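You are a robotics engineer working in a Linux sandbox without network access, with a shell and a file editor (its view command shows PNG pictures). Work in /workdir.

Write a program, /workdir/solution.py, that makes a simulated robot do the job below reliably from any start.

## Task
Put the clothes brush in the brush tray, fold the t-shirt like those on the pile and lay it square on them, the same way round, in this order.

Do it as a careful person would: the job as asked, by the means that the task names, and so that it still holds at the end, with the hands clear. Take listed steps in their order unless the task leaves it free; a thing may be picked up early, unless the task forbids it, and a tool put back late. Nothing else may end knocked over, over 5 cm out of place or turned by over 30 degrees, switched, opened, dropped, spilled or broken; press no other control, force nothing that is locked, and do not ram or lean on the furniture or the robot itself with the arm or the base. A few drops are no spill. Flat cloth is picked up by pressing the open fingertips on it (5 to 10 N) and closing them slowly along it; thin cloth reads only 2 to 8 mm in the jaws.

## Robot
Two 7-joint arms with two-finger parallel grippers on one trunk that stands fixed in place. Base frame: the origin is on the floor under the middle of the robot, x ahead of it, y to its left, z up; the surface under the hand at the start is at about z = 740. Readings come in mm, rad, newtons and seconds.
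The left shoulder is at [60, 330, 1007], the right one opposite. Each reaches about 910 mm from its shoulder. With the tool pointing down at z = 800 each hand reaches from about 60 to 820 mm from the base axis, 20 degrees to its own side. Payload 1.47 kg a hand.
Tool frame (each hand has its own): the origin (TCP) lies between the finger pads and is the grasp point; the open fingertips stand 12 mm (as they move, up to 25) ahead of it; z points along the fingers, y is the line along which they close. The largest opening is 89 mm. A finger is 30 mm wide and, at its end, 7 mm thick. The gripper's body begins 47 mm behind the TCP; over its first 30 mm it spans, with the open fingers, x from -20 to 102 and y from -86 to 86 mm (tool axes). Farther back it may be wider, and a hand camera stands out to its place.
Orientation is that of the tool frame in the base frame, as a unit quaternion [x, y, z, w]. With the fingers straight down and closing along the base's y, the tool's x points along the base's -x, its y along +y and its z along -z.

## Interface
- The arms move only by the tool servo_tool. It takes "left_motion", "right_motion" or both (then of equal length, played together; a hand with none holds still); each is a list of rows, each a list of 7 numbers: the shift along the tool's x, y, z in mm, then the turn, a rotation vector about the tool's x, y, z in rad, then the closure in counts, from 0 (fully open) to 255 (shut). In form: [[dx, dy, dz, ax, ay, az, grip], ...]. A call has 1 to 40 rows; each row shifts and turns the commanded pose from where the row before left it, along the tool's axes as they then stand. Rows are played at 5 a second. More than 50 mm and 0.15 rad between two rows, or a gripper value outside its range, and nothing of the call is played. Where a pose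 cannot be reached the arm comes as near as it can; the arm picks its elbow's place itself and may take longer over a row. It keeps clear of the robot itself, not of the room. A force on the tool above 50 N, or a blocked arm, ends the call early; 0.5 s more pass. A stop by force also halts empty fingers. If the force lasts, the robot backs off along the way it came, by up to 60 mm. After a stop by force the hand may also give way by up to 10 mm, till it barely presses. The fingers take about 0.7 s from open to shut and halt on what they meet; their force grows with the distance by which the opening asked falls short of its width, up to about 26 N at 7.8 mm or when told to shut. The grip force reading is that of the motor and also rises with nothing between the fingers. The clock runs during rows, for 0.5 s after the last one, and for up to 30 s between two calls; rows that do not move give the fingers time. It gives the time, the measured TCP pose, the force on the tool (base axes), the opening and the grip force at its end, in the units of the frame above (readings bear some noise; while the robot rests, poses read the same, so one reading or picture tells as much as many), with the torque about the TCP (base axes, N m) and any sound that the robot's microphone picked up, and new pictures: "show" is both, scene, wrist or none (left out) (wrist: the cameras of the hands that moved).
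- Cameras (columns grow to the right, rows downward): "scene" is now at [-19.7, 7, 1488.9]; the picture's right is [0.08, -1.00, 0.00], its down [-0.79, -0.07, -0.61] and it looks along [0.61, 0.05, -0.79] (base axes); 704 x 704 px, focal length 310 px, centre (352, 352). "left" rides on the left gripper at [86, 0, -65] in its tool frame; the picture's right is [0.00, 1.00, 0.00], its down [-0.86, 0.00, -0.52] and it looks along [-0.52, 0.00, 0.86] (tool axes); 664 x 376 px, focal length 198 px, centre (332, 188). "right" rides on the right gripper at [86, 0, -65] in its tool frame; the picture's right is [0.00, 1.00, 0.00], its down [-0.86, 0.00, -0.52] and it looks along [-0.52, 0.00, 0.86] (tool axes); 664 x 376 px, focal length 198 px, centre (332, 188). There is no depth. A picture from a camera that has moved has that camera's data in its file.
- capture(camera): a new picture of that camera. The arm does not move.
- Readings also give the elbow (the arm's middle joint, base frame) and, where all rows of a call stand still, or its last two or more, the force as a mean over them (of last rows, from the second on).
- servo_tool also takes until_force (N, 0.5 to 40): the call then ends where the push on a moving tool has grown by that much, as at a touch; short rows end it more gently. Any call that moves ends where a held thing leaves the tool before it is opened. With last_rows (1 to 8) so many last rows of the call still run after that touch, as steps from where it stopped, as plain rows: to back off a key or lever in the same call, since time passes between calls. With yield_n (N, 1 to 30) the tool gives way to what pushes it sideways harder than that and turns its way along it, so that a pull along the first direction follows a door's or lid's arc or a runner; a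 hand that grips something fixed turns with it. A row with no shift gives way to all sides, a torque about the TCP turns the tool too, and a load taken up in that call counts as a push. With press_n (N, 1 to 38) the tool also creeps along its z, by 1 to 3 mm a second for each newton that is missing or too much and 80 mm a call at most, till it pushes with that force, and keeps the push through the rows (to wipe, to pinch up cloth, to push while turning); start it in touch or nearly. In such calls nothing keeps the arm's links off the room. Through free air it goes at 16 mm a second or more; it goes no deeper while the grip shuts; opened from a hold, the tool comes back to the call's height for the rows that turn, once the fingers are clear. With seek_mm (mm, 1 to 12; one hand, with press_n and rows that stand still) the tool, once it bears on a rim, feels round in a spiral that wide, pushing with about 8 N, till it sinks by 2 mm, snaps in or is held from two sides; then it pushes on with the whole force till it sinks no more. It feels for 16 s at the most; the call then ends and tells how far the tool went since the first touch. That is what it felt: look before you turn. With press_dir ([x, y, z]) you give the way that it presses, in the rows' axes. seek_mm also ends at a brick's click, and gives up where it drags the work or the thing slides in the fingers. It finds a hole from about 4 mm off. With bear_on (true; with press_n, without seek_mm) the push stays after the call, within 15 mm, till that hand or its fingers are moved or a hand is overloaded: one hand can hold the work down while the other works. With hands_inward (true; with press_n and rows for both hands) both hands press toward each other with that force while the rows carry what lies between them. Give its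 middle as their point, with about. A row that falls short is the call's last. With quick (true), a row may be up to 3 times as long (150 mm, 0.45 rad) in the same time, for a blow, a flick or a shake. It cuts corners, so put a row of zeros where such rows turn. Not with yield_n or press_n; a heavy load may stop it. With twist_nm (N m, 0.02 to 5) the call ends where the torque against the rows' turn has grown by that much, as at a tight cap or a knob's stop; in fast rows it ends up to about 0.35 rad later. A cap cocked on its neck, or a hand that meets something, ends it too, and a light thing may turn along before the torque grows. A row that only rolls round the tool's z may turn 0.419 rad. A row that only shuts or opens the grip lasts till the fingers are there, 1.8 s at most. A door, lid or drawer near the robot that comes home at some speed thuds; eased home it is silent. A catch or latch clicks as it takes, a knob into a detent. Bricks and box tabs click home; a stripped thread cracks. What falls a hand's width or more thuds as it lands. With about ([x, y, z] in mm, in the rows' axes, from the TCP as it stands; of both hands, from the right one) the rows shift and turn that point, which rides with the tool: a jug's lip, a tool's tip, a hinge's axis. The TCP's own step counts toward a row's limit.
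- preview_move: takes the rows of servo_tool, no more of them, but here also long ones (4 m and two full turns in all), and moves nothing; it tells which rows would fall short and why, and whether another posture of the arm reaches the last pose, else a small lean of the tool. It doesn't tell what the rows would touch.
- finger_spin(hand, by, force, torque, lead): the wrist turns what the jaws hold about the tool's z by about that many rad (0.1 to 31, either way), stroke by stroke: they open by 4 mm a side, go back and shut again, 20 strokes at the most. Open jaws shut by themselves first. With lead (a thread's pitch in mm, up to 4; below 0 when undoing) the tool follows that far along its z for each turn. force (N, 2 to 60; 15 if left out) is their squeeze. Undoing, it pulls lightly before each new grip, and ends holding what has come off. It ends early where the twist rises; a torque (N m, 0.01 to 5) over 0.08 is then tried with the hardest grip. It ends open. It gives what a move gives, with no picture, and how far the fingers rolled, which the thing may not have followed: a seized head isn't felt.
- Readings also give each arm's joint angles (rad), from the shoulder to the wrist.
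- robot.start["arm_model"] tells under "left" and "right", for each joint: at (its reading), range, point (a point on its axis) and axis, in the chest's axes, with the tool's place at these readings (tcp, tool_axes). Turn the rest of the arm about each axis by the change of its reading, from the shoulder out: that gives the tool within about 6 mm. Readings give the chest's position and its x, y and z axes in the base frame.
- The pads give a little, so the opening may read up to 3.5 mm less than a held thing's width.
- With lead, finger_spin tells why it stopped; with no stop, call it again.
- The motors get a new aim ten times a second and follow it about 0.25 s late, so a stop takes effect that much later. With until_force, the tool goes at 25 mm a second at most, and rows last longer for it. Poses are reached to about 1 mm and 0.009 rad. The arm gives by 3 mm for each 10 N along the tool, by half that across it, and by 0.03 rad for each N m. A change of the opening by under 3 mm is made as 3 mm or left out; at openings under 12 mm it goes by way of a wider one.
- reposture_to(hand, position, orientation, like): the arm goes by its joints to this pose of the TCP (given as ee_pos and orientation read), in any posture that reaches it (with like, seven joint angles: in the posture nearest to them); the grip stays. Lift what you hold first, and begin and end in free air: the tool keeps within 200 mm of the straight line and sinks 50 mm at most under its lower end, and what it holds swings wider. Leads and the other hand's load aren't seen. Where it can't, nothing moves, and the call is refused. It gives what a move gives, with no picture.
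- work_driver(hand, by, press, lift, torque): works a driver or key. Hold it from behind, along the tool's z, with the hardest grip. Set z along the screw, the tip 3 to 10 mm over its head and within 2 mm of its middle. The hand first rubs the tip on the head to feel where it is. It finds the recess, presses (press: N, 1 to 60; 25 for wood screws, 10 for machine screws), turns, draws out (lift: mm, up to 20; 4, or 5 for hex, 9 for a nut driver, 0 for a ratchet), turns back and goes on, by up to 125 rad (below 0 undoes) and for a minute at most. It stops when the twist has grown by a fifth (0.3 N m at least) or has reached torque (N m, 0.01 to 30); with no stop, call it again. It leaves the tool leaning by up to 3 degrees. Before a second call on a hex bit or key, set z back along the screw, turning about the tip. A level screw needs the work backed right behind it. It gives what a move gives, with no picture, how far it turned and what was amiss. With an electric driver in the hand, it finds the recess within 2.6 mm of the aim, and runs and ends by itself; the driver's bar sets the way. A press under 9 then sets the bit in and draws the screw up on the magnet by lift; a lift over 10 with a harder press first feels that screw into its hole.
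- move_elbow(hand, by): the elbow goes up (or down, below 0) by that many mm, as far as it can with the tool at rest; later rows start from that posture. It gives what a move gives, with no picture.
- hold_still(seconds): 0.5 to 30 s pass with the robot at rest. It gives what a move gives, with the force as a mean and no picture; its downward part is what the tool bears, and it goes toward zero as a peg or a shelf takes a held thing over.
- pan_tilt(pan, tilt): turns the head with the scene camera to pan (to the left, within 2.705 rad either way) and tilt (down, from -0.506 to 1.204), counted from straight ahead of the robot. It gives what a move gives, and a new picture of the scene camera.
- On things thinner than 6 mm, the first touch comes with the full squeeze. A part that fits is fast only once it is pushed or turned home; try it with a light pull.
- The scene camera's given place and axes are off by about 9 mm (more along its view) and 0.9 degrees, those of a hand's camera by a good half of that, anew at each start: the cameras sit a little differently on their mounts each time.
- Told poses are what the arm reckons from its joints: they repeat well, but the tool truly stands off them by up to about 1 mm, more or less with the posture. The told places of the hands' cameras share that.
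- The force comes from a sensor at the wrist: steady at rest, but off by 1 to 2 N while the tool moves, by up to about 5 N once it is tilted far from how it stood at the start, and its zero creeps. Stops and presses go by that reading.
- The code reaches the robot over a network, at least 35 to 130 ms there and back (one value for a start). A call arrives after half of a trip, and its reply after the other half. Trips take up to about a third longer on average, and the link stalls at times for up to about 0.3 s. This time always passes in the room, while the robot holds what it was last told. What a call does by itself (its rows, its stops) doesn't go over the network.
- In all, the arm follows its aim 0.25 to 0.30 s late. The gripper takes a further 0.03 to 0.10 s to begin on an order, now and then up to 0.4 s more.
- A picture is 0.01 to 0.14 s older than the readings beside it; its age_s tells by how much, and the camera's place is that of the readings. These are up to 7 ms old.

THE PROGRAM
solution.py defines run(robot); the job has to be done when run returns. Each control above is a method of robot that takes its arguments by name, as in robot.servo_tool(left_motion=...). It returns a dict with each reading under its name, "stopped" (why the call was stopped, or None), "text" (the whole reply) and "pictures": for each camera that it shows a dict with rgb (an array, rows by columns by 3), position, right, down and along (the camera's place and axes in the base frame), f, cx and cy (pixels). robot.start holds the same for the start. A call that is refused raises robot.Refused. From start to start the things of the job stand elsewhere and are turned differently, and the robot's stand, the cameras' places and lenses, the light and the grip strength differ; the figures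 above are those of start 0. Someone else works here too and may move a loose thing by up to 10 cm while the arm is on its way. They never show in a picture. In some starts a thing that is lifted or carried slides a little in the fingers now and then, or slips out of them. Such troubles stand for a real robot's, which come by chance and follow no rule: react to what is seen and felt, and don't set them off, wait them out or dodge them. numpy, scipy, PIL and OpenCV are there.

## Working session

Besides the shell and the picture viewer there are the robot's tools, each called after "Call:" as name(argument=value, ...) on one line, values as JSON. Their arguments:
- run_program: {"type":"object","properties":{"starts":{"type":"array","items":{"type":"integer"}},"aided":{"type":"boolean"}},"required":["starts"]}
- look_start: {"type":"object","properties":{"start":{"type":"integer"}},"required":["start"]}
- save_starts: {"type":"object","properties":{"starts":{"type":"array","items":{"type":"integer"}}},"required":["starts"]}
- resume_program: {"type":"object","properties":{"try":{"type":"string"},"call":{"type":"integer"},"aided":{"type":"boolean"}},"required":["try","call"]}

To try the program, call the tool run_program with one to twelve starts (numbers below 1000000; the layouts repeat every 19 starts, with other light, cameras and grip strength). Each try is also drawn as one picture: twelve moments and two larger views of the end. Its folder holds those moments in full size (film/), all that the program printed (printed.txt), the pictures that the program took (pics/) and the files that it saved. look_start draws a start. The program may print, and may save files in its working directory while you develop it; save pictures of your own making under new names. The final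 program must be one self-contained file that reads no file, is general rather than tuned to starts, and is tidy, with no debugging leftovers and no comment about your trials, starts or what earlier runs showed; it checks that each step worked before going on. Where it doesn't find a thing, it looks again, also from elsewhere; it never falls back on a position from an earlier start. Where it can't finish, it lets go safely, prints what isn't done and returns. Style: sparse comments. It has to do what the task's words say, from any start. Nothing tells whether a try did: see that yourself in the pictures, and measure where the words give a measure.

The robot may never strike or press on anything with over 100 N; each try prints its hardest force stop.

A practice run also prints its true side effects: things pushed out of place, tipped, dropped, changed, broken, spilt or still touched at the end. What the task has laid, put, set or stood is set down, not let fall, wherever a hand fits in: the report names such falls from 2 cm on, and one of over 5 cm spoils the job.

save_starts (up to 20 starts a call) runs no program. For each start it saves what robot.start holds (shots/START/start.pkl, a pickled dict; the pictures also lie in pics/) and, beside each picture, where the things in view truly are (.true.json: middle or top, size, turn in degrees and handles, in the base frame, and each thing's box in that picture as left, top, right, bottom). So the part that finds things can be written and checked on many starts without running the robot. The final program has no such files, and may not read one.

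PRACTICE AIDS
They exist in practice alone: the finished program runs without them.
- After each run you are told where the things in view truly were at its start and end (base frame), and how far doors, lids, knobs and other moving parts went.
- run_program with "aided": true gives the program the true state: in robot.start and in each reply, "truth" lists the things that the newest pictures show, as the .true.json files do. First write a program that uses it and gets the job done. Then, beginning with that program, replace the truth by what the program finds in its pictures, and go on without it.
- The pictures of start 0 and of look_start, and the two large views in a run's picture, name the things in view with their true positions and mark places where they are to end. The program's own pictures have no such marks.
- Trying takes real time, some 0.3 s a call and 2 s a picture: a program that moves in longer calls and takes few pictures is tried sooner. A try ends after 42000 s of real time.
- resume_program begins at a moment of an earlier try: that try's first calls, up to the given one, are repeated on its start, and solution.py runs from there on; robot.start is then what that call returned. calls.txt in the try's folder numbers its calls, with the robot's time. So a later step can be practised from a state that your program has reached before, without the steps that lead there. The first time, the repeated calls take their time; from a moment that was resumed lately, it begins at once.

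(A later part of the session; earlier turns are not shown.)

```bash
cd /workdir; sed -n 272,560p dev/main.py
```

```text
                if len(pi) and len(pj):
                    gap, k = cKDTree(np.c_[pj, gate * nj]).query(np.c_[pi, gate * ni])
                    m = np.flatnonzero((gap < gate) & (np.sum(ni * nj[k], 1) > 0.93))
                    pairs.append((i, j, m, k[m], (ni[m] + nj[k[m]]) / 2, np.hypot(si[m], sj[k[m]])))
        fit = least_squares(residuals, x, args=(pairs,), loss='soft_l1', f_scale=gate / 16, max_nfev=6)
        x = fit.x
    good = len(fit.fun) > 2000 and np.median(np.abs(fit.fun)) < 0.3
    if good:
        mounts.update({name: mount(x, name) for name in names})
    return good


def find_brush(view):
    boxes = view.footprints(view.yellow, TABLE + 21, TABLE + 31)
    return next((b for b in boxes if 110 < b.length < 175 and 16 < b.width < 65 and b.fill > 0.65), None)


def find_tray(view):
    boxes = view.footprints(view.grey | ndimage.binary_dilation(view.yellow, iterations=3), TABLE, RIM)
    return next((b for b in boxes if 180 < b.length < 230 and 105 < b.width < 145 and b.fill > 0.75), None)


def find_pile(view, z=TABLE + 26):
    """The folded garments; their yaw runs from the lettering of the print to its sign, toward the collar."""
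    for box in view.footprints(view.cloth(), z, z):
        sign = box.points[view.shows(view.yellow, z, box.points)]
        lettering = box.points[view.shows(view.grey, z, box.points)]
        if 300 < box.length < 450 and 220 < box.width < 350 and box.fill > 0.8 and len(sign) > 150 and len(lettering):
            box = garment_box(box.points, bearing(sign.mean(0) - lettering.mean(0)))
            box.sign = view.to_pixels(sign.mean(0), z)
            return box
    return None


def print_height(views):
    """Height of the pile's top, from two views of the sign on it."""
    heights = np.arange(TABLE, TABLE + 150)
    tracks = [np.concatenate([v.to_plane(find_pile(v).sign[None], z) for z in heights]) for v in views]
    return heights[np.argmin(np.linalg.norm(tracks[0] - tracks[1], axis=1))]


def edge_offset(view, edge, outward, z):
    """How far outside the expected place a cloth edge lies, or None if it is not near there."""
    steps = np.arange(-36, 37)
    strips = np.array([edge + k * outward[::-1] * [1, -1] + steps[:, None] * outward for k in (-10, -5, 0, 5, 10)])
    blue = view.shows(view.blue, z, strips).mean(0) > 0.5
    inside = np.argmin(blue)
    return steps[inside] - 0.5 if 14 < inside < 58 else None


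def tray_below(view, tray, ahead):
    """Whether the end of the tray that a held brush leaves in view is where it was seen before."""
    def rim(margin):
        u, v = tray.length / 2 + margin, tray.width / 2 + margin
        end = [(u, k) for k in np.linspace(-40, 40, 9)]
        flanks = [[(k, s * v) for k in np.linspace(30, 80, 9)] for s in (1, -1)]
        return np.array([end, *flanks]) @ [unit(ahead), unit(ahead + 90)] + tray.centre
    fits = view.shows(view.grey, RIM, rim(-8)) & ~view.shows(view.grey, RIM, rim(7))
    return fits.mean(1).min() > 0.5


# ---------------------------------------------------------------- arms

class Arms:
    """Straight moves through waypoints (place, axes, opening); None keeps a value."""

    def __init__(self, robot):
        self.robot, self.state = robot, dict(robot.start)
        self.asked = {hand: self.width(hand) for hand in SIDE}

    def place(self, hand):
        return np.array(self.state[hand + '_ee_pos'], float)

    def axes(self, hand):
        return Rot.from_quat(self.state[hand + '_orientation']).as_matrix()

    def width(self, hand):
        return self.state[hand + '_grip_width']

    def holds(self, hand):
        return self.asked[hand] == SHUT and self.width(hand) > 1.2

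    def move(self, ways, step=45, rows=1, hold=0, **options):
        """Plays the hands' waypoints together and tells whether they all arrived."""
        ways = {hand: way if isinstance(way, list) else [way] for hand, way in ways.items()}
        now = {hand: (self.place(hand), self.axes(hand), self.asked[hand]) for hand in ways}
        motion = {hand: [] for hand in ways}
        for k in range(max(map(len, ways.values()))):
            goal = {hand: [old if new is None else new for old, new in zip(now[hand], (*way[k], None, None))]
                    for hand, way in ways.items()}
            shift = {hand: np.asarray(goal[hand][0], float) - now[hand][0] for hand in ways}
            turn = {hand: Rot.from_matrix(now[hand][1].T @ goal[hand][1]).as_rotvec() for hand in ways}
            count = max(rows, *(int(np.ceil(max(np.linalg.norm(shift[hand]) / step, np.linalg.norm(turn[hand]) / 0.13)))
                                for hand in ways))
            for hand in ways:
                for i in range(count):
                    axes = now[hand][1] @ Rot.from_rotvec(turn[hand] * i / count).as_matrix()
                    opening = now[hand][2] + (goal[hand][2] - now[hand][2]) * (i + 1) / count
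                    closure = np.clip(255 * (1 - opening / OPEN), 0, 255)
                    motion[hand].append([*axes.T @ shift[hand] / count, *turn[hand] / count, closure])
            now = {hand: (np.asarray(place, float), axes, opening) for hand, (place, axes, opening) in goal.items()}
        motion = {hand: np.array(m + [[0] * 6 + m[-1][6:]] * hold).tolist() for hand, m in motion.items()}
        self.asked.update({hand: now[hand][2] for hand in ways})
        for first in range(0, max(map(len, motion.values())), 40):
            self.state.update(self.robot.servo_tool(
                **{hand + '_motion': m[first:first + 40] for hand, m in motion.items()}, **options))
            if self.state['stopped'] or 'out of reach' in self.state['text']:
                return False
        return True

    def must(self, ways, **options):
        if not self.move(ways, **options):
            raise Stuck(self.state['stopped'] or 'a hand could not reach its place')

    def shift(self, hands, offset, **options):
        return self.move({hand: (self.place(hand) + offset,) for hand in hands}, **options)

    def rise(self, z):
        low = [hand for hand in SIDE if self.place(hand)[2] < z - 10]
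        if low:
            self.move({hand: ([*self.place(hand)[:2], z],) for hand in low})

    def home(self):
        """Brings both arms to an elbow-up posture."""
        for hand, side in SIDE.items():
            try:
                self.state.update(self.robot.reposture_to(
                    hand=hand, position=[400, 330 * side, 1000],
                    orientation=Rot.from_matrix(pointing()).as_quat().tolist(), like=[0, -0.4, 0, 2.2, 0, 1.3, 0]))
            except self.robot.Refused:
                self.move({hand: ([400, 330 * side, 1000], pointing())})

    def park(self):
        """Takes both hands out of the head camera's way."""
        self.rise(870)
        ways = {hand: ([330, 520 * side, 1000], pointing(30 * side), OPEN) for hand, side in SIDE.items()}
        if not self.move(ways):
            self.home()
            self.move(ways)

    def let_go(self):
        """Lowers what is held till it rests, then opens and withdraws."""
        holding = [hand for hand in SIDE if self.holds(hand)]
        if holding:
            self.move({hand: ([*self.place(hand)[:2], BRUSH_GRIP],) for hand in holding}, step=5, until_force=4)
            self.move({hand: (None, None, max(50, self.width(hand) + 20)) for hand in holding}, hold=2)
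        self.rise(900)
        self.park()


# ---------------------------------------------------------------- the job

class Job:
    def __init__(self, robot):
        self.robot, self.arms = robot, Arms(robot)
        self.mounts = {camera: np.zeros(6) for camera in MOUNT_SPREAD}
        self.tray = self.pile = self.pile_top = None

    def view(self, camera):
        return View(camera, self.robot.capture(camera=camera)['pictures'][camera], self.mounts)

    def look(self, stations):
        ways = {}
        for hand, (place, z, heading, lean) in stations.items():
            axes = pointing(heading, lean, heading)
            ways[hand] = (np.r_[place, z] - axes @ CAMERA_PLACE, axes, OPEN)
        self.arms.move(ways, hold=1)
        return [self.view(hand) for hand in stations]

    def search(self, finder, name):
        """Looks with the head camera, then from one lookout after another."""
        self.arms.park()
        found = finder(self.view('scene'))
        for stations in LOOKOUTS:
            found = found or next(filter(None, map(finder, self.look(stations))), None)
        if not found:
            raise Stuck(f'the {name} was not found')
        return found

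    def survey(self):
        views = [View(camera, picture, self.mounts) for camera, picture in self.robot.start['pictures'].items()]
        self.arms.home()
        for lookouts in (LOOKOUTS[:2], LOOKOUTS[2:], LOOKOUTS[:2]):
            for stations in lookouts:
                views += self.look(stations)
            self.arms.park()
            views.append(self.view('scene'))
            if calibrate(views, self.mounts):
                return
            views = views[-5:]
        raise Stuck('the cameras do not agree on where the shirt lies')

    # ---- brush

    def loose_brush(self):
        """The brush, or None if it lies in the tray."""
        self.tray, brush = self.search(find_tray, 'tray'), self.search(find_brush, 'brush')
        ends = np.array([brush.at(end * (brush.length / 2 - 8)) for end in (1, -1)])
        return None if self.tray.covers(ends, -4).all() else brush

    def stow_brush(self):
        doubted = None
        for _ in range(8):
            brush, tray = self.loose_brush(), self.tray
            if not brush:
                return
            hand = 'right' if from_shoulder('right', brush.centre)[0] < 790 and brush.centre[1] < 150 else 'left'
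            self.arms.park()
            if self.take_brush(hand, brush):
                if hand == 'left':
                    self.hand_brush_over(hand)
                elif not self.put_in_tray(tray, doubted is not None and tray.agrees(doubted)):
                    doubted = tray
            self.arms.move({hand: (None, None, 62)}, hold=1)
            self.arms.rise(900)
        raise Stuck('the brush would not stay in the fingers or in the tray')

    def take_brush(self, hand, brush):
        arms = self.arms
        heading = 0.6 * from_shoulder(hand, brush.centre)[1] + 15 * SIDE[hand]
        for height in (900, 830, 830, 830):
            heading = wrap(brush.yaw, heading, 180)
            axes = pointing(heading, *reach_lean(hand, brush.centre))
            arms.move({hand: ([*brush.centre, height], axes, OPEN)}, hold=1)
            before, brush = brush, find_brush(self.view(hand))
            if not brush:
                return False
            if height < 900 and brush.agrees(before):
                break
        else:
            return False
        axes = pointing(wrap(brush.yaw, heading, 180), *reach_lean(hand, brush.centre))
        arms.move({hand: ([*brush.centre, 815], axes, 75)})
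        arms.move({hand: ([*brush.centre, BRUSH_GRIP], axes)}, step=5, until_force=6)
        if arms.place(hand)[2] > BRUSH_GRIP + 12:
            return False
        arms.move({hand: (None, None, SHUT)})
        return 25 < arms.width(hand) < 52 and abs(self.brush_offset(hand, brush.length)) < 30

    def brush_offset(self, hand, length=140):
        """How far the held brush's middle is ahead of the fingers, judged by the end below the camera."""
        view, place = self.view(hand), self.arms.place(hand)
        steps = np.arange(20, 120)
        line = place + steps[:, None] * unit(bearing(self.arms.axes(hand)[:, 0])) @ np.eye(2, 3)
        return 20 + view.shows(view.yellow, place[2] - 6, line[:, :2]).sum() - length / 2

    def carry_brush(self, hand, point, axes, clearance):
        """Keeps the brush low, so that a slip is only a short drop."""
        z = BRUSH_GRIP + clearance
        self.arms.move({hand: [([*self.arms.place(hand)[:2], z],), ([*point, z], axes)]}, step=25, hold=1)
        return self.arms.width(hand) > 20 and np.linalg.norm(self.arms.place(hand)[:2] - point) < 6

    def set_brush_down(self, hand):
        if self.arms.width(hand) > 20:
            self.arms.move({hand: ([*self.arms.place(hand)[:2], BRUSH_GRIP - 8],)}, step=4, until_force=3)

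    def hand_brush_over(self, hand, clearance=24):
        """Sets the brush down where both hands reach it."""
        self.carry_brush(hand, HANDOVER, pointing(), clearance)
        self.set_brush_down(hand)

    def put_in_tray(self, tray, trusted):
        """Tells False if the tray was no longer in its place."""
        heading = wrap(tray.yaw, -90, 180)
        axes = pointing(heading, *reach_lean('right', tray.centre))
        if self.carry_brush('right', tray.centre + 18 * unit(heading), axes, 44):
            if not (trusted or tray_below(self.view('right'), tray, heading)):
                self.hand_brush_over('right', 44)
                return False
            offset = np.clip(self.brush_offset('right'), -30, 30)
            self.carry_brush('right', tray.centre - offset * unit(heading), axes, 44)
        self.set_brush_down('right')
        return True

    # ---- measuring cloth

    def measure_pile(self):
        for offset in (0, 40, -40):
            rough = self.search(find_pile, 'pile')
            self.arms.park()
            scene = self.view('scene')
            above, = self.look({'right': (rough.centre + [0, offset - 20], 1180, -90, 15)})
            pile = find_pile(above)
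            if pile:
                other = scene if find_pile(scene) else self.look({'right': (pile.centre + [0, 120], 1180, -90, 25)})[0]
                if find_pile(other):
                    self.pile_top = print_height([above, other])
                    self.pile = find_pile(above, self.pile_top - 5) or pile
                    if abs(self.pile.yaw) > 25:
```

```bash
cd /workdir/dev; z=797 python final.py 014 1 2 3 6 17 16 0 4 7 14 9 13; cat cuffv.py tz.py sidev.py takev.py hangv.py
```

```text
from inter import *
run=sys.argv[1]; tiles=[]
for s in sys.argv[2:]:
    d=f'/workdir/runs/{run}_start{s}'; M=mounts(d); N=named(d)
    f=[f for n,f in N if 'collar_end' in n][0]
    c=load(f[:-4]); v=View('left',c,M)
    pts=GRID[parts(v.shows(v.blue,750)&(GRID[...,1]>-135)&(GRID[...,0]>480),10000)[0]]; b=Box(pts,0)
    im=bright(rect(v,c['rgb'],np.array([570,b.centre[1]]),0,755,320,320,0.8))
    cv2.putText(im,s,(5,15),0,.5,(255,255,255),1); tiles.append(im)
n=4
while len(tiles)%n: tiles.append(tiles[0]*0)
save(np.vstack([np.hstack(tiles[i:i+n]) for i in range(0,len(tiles),n)]),'m')
import sys,re,glob,ast
import numpy as np
for d in sorted(glob.glob(f'/workdir/runs/{sys.argv[1]}_start*')):
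    out=[]; last=None
    for m in re.finditer(r"TRUTH (\{'name': 'blue t-shirt.*)",open(d+'/log.txt').read()):
        t=ast.literal_eval(m.group(1)); k=(t['lies_open'],round(t['neck'][0]/30))
        if t['lies_open']<0.9 and k!=last: out.append(f"{t['lies_open']:.2f}: {t['top_z']:.0f}/{t['centre'][2]:.0f} cuffs z {t['own_corners'][2][2]:.0f},{t['own_corners'][3][2]:.0f}")
        last=k
    print(d.split('start')[1].rjust(3),' | '.join(out))
from inter import *
run=sys.argv[1]; rows=[]
for s in sys.argv[2:]:
    d=f'/workdir/runs/{run}_start{s}'; fs=sorted(glob.glob(d+'/pics/*.png'))[-2:]
    ims=[cv2.resize(load(f[:-4])['rgb'][100:260,130:530],None,fx=2,fy=2,interpolation=cv2.INTER_CUBIC) for f in fs]
    im=np.hstack(ims); cv2.putText(im,s,(5,25),0,.8,(255,0,0),2); rows.append(im)
save(np.vstack(rows),'m')
from inter import *
run=sys.argv[1]; tiles=[]
for s in sys.argv[2:]:
    d=f'/workdir/runs/{run}_start{s}'; M=mounts(d); N=named(d)
    L=open(d+'/log.txt').read().split('\n#'); W=[]
    for b in L:
        if 'servo_tool  pinch<take' in b:
            ws={w[0]:np.array(eval(w[1])) for w in re.findall(r'(left|right) p=(\[[^\]]*\])',b)}
            if len(ws)==2: W.append(ws)
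    g=W[-1]; mid=(g['left']+g['right'])[:2]/2; yaw=bearing(g['left']-g['right'])-90
    row=[]
    for hand in('left','right'):
        f=[f for n,f in N if 'take_package' in n and 'pinch' in n and n.startswith(hand)][-1]
        c=load(f[:-4]); v=View(hand,c,M); ctr=g[hand][:2]
        im=bright(rect(v,c['rgb'],ctr,yaw,752,140,140,0.7))
        cv2.rectangle(im,(100-21,98),(100+21,102),(255,0,0),1); row.append(im)
    im=np.hstack(row); cv2.putText(im,s,(5,15),0,.5,(255,255,255),1); im[:,-2:]=0; im[-2:]=0; tiles.append(im)
n=4
while len(tiles)%n: tiles.append(tiles[0]*0)
save(np.vstack([np.hstack(tiles[i:i+n]) for i in range(0,len(tiles),n)]),'m')
from inter import *
run=sys.argv[1]; rows=[]
for s in sys.argv[2:]:
    d=f'/workdir/runs/{run}_start{s}'; N=named(d)
    fs=[f for n,f in N if 'lay_on_pile' in n]
    ims=[]
    for f in fs[:5]:
        im=load(f[:-4])['rgb']
        if 'scene' in f:
            k=len(ims); im=im[130:400,250:470] if k==0 else im[150:420,420:640]
            im=cv2.resize(im,None,fx=376/270,fy=376/270,interpolation=cv2.INTER_CUBIC)
        else: im=im[:,130:530]
        ims.append(im)
    im=np.hstack(ims); cv2.putText(im,s,(5,25),0,.8,(255,0,0),2); rows.append(im)
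save(np.vstack(rows),'m')
```

View /workdir/view/m.png

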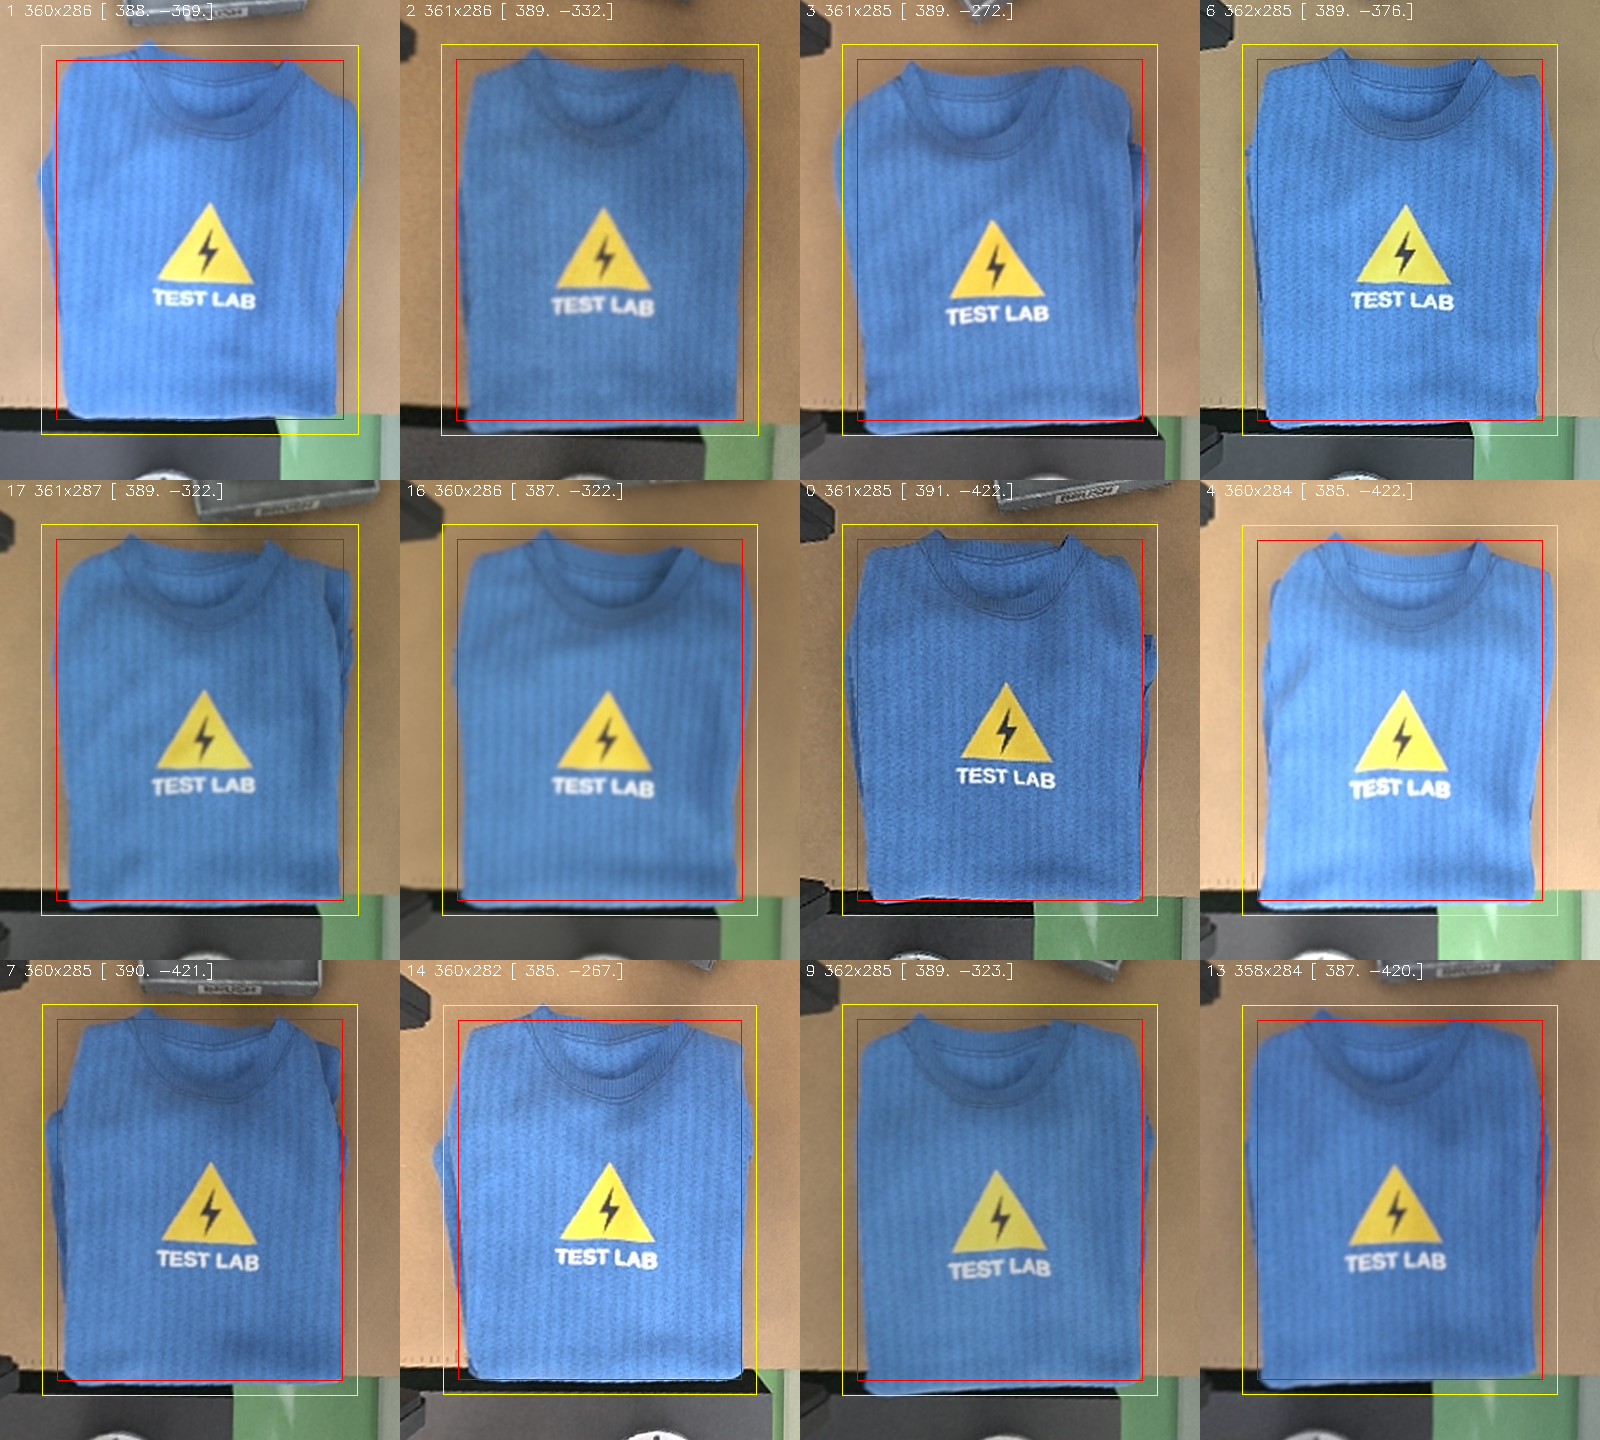

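```bash
cd /workdir/dev; python tz.py 014; python cuffv.py 014 1 3 17 4 9 13 2 6 16 0 7 14; cp ../view/m.png ../view/m1.png; python sidev.py 014 1 3 4 9; sed -n 560,650p main.py
```

```text
  0 0.80: 761/744 cuffs z 741,756 | 0.54: 766/746 cuffs z 755,750 | 0.28: 778/751 cuffs z 749,748 | 0.29: 777/750 cuffs z 749,746 | 0.07: 1148/973 cuffs z 887,872 | 0.07: 1156/978 cuffs z 869,877 | 0.17: 1003/850 cuffs z 782,780 | 0.29: 834/795 cuffs z 786,794 | 0.31: 818/793 cuffs z 785,793
  1 0.80: 770/744 cuffs z 741,770 | 0.53: 767/746 cuffs z 755,759 | 0.27: 776/751 cuffs z 749,757 | 0.28: 775/750 cuffs z 749,754 | 0.07: 1145/970 cuffs z 880,872 | 0.07: 1151/976 cuffs z 875,878 | 0.18: 1000/847 cuffs z 785,780 | 0.30: 836/795 cuffs z 785,785 | 0.32: 821/793 cuffs z 785,784
 13 0.80: 768/744 cuffs z 741,765 | 0.53: 764/746 cuffs z 759,758 | 0.28: 778/751 cuffs z 752,756 | 0.29: 778/751 cuffs z 751,753 | 0.07: 1142/968 cuffs z 877,866 | 0.07: 1151/975 cuffs z 862,877 | 0.16: 1000/850 cuffs z 780,780 | 0.29: 832/796 cuffs z 791,796 | 0.31: 818/794 cuffs z 790,795
 14 0.80: 762/744 cuffs z 741,755 | 0.54: 762/746 cuffs z 756,754 | 0.28: 775/751 cuffs z 751,753 | 0.29: 776/750 cuffs z 751,750 | 0.07: 1150/971 cuffs z 882,876 | 0.07: 1157/975 cuffs z 872,873 | 0.18: 1003/849 cuffs z 783,780 | 0.29: 839/794 cuffs z 788,788 | 0.32: 820/793 cuffs z 788,786
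 16 0.80: 770/744 cuffs z 741,767 | 0.53: 783/747 cuffs z 770,760 | 0.27: 780/752 cuffs z 760,756 | 0.28: 776/751 cuffs z 760,752 | 0.07: 1153/980 cuffs z 890,904 | 0.06: 1156/982 cuffs z 890,896 | 0.16: 1005/854 cuffs z 793,783 | 0.27: 841/796 cuffs z 794,811 | 0.30: 820/794 cuffs z 794,811
 17 0.79: 762/744 cuffs z 741,755 | 0.54: 779/746 cuffs z 768,751 | 0.28: 777/751 cuffs z 760,748 | 0.28: 777/751 cuffs z 760,746 | 0.07: 1145/974 cuffs z 878,891 | 0.07: 1152/976 cuffs z 873,887 | 0.16: 1002/852 cuffs z 783,784 | 0.27: 839/796 cuffs z 785,794 | 0.30: 825/794 cuffs z 785,793
  2 0.80: 768/744 cuffs z 741,764 | 0.53: 784/747 cuffs z 769,759 | 0.27: 778/752 cuffs z 760,755 | 0.28: 775/751 cuffs z 759,752 | 0.06: 1147/974 cuffs z 905,898 | 0.06: 1157/980 cuffs z 904,901 | 0.16: 1004/852 cuffs z 792,784 | 0.27: 839/796 cuffs z 788,804 | 0.30: 820/794 cuffs z 788,803
  3 0.80: 771/744 cuffs z 741,771 | 0.52: 769/746 cuffs z 759,759 | 0.28: 780/751 cuffs z 752,757 | 0.28: 777/751 cuffs z 750,754 | 0.07: 1149/977 cuffs z 884,890 | 0.07: 1155/978 cuffs z 870,887 | 0.16: 1001/852 cuffs z 785,781 | 0.27: 838/795 cuffs z 788,795 | 0.30: 826/793 cuffs z 788,793
  4 0.80: 761/744 cuffs z 741,754 | 0.52: 763/746 cuffs z 761,751 | 0.27: 776/751 cuffs z 752,748 | 0.28: 774/750 cuffs z 751,746 | 0.07: 1146/978 cuffs z 896,909 | 0.06: 1157/987 cuffs z 893,910 | 0.15: 1003/856 cuffs z 785,790 | 0.27: 840/795 cuffs z 793,810 | 0.30: 821/793 cuffs z 793,809
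  6 0.80: 773/744 cuffs z 741,773 | 0.52: 785/747 cuffs z 769,763 | 0.27: 778/752 cuffs z 760,757 | 0.28: 776/751 cuffs z 760,754 | 0.06: 1146/976 cuffs z 895,891 | 0.07: 1158/981 cuffs z 887,892 | 0.17: 1004/850 cuffs z 783,781 | 0.29: 835/795 cuffs z 784,808 | 0.31: 820/793 cuffs z 784,807
  7 0.80: 778/744 cuffs z 741,761 | 0.54: 780/747 cuffs z 766,758 | 0.28: 783/751 cuffs z 750,754 | 0.29: 782/751 cuffs z 750,752 | 0.07: 1154/978 cuffs z 896,892 | 0.06: 1160/985 cuffs z 884,900 | 0.16: 1007/853 cuffs z 790,780 | 0.28: 841/797 cuffs z 800,797 | 0.30: 825/795 cuffs z 799,796
  9 0.79: 774/744 cuffs z 741,770 | 0.54: 775/746 cuffs z 756,759 | 0.28: 776/751 cuffs z 750,758 | 0.28: 776/751 cuffs z 750,755 | 0.07: 1148/979 cuffs z 884,900 | 0.06: 1161/982 cuffs z 877,903 | 0.16: 1005/852 cuffs z 782,781 | 0.28: 833/797 cuffs z 787,801 | 0.30: 823/795 cuffs z 787,801
                    if abs(self.pile.yaw) > 25:
                        raise Stuck('the pile lies a way round that the arms cannot match')
                    return
        raise Stuck('the pile could not be measured')

    def shirt_in(self, view, z):
        found = parts(view.shows(view.blue, z) & ~self.pile.covers(GRID, 15), 50000)
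        return GRID[found[0]] if found else None

    def shirt(self, z=CLOTH):
        def finder(view):
            points = self.shirt_in(view, z)
            return None if points is None else Box(points)
        return self.search(finder, 'shirt').points

    # ---- handling cloth

    def pinch(self, spots, z, force=6, level=False):
        """Takes cloth edges, the inner finger pressing on the cloth and staying put.

        Gives the points that are held, or None if an edge is no longer where it was.
        """
        arms, held = self.arms, {}

        def stand(hand, offset, height):
            edge, outward, axes, depth, opening = spots[hand]
            return tcp_for([*edge + outward * (offset + opening / 2 - depth), z + height], axes, opening), axes, opening

        for attempt, least in enumerate((2.6, 2.6, 1.2)):
            todo = {hand: spot for hand, spot in spots.items() if hand not in held}
            for hand in todo:
                arms.must({hand: stand(hand, 0, 45)}, hold=1)
            offsets = [edge_offset(self.view(hand), spot.edge, spot.outward, z + 2) for hand, spot in todo.items()]
            if None in offsets:
                break
            offsets = dict(zip(todo, np.full(len(todo), np.mean(offsets)) if level else offsets))
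            arms.must({hand: [stand(hand, offsets[hand], height) for height in (30, -0.5)] for hand in todo}, step=15)
            arms.move({hand: (arms.place(hand) - np.r_[spot.outward, 0] * (spot.opening / 2 - 3), None, SHUT)
                       for hand, spot in todo.items()}, rows=6, hold=3, press_n=force + 1.5 * attempt)
            for hand, spot in todo.items():
                if least < arms.width(hand) < 16:
                    held[hand] = spot.edge + spot.outward * (offsets[hand] - spot.depth)
                else:
                    self.release({hand: (spot.outward, -4)}, spot.opening, dip=-2)
            if len(held) == len(spots):
                return held
        if held:
            self.release({hand: (spots[hand].outward, 0) for hand in held})
        return None

    def carry(self, ways, **options):
        self.arms.must(ways, **options)
        if not all(self.arms.holds(hand) for hand in ways):
            raise Stuck('the shirt slipped out of the fingers')

    def release(self, strokes, opening=45, dip=2):
        """Opens, strokes (direction, length) the pinched edge flat with one finger, backs off it and lifts."""
        arms, ways = self.arms, {}
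        for hand, (direction, length) in strokes.items():
            out = np.r_[direction, 0]
            start = arms.place(hand) + out * (opening / 2 - 4)
            ways[hand] = [(start - [0, 0, dip], None, opening), (start + out * (length + 4),),
                          (start + out * max(0, length - 8) + [0, 0, 18],)]
        arms.move(ways, rows=3)
        if not arms.shift(strokes, [0, 0, 60]):
            for hand, (direction, _) in strokes.items():
                arms.shift([hand], np.r_[-30 * direction, 50])

    # ---- folding

    def fold_sides(self):
        points = self.shirt()
        right, left = OpenSide(points, -1), OpenSide(points, 1)
        if not (right.has_sleeve and left.has_sleeve and abs(right.yaw) < 20):
            raise Stuck('the shirt does not lie flat with its hem toward the robot')
        half = (right.corner - left.corner) @ right.out / 2
        # The first fold also draws the shirt toward the middle, where both hands reach its other side.
        middle = max(20, self.pile.points[:, 1].max() + 178)
        for side in (-1, 1):
            for _ in range(3):
                marks = OpenSide(points, side)
                if not marks.has_sleeve:
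                    break
                self.fold_side(marks, side, half, min(0, middle - marks.corner[1] - half) if side < 0 else 0)
                points = self.shirt()
            if OpenSide(points, side).has_sleeve:
                raise Stuck('a side of the shirt could not be folded in')

    def fold_side(self, marks, side, half, drift):
        arms = self.arms
        far, near = ('left', 'right') if side > 0 else ('right', 'left')
```

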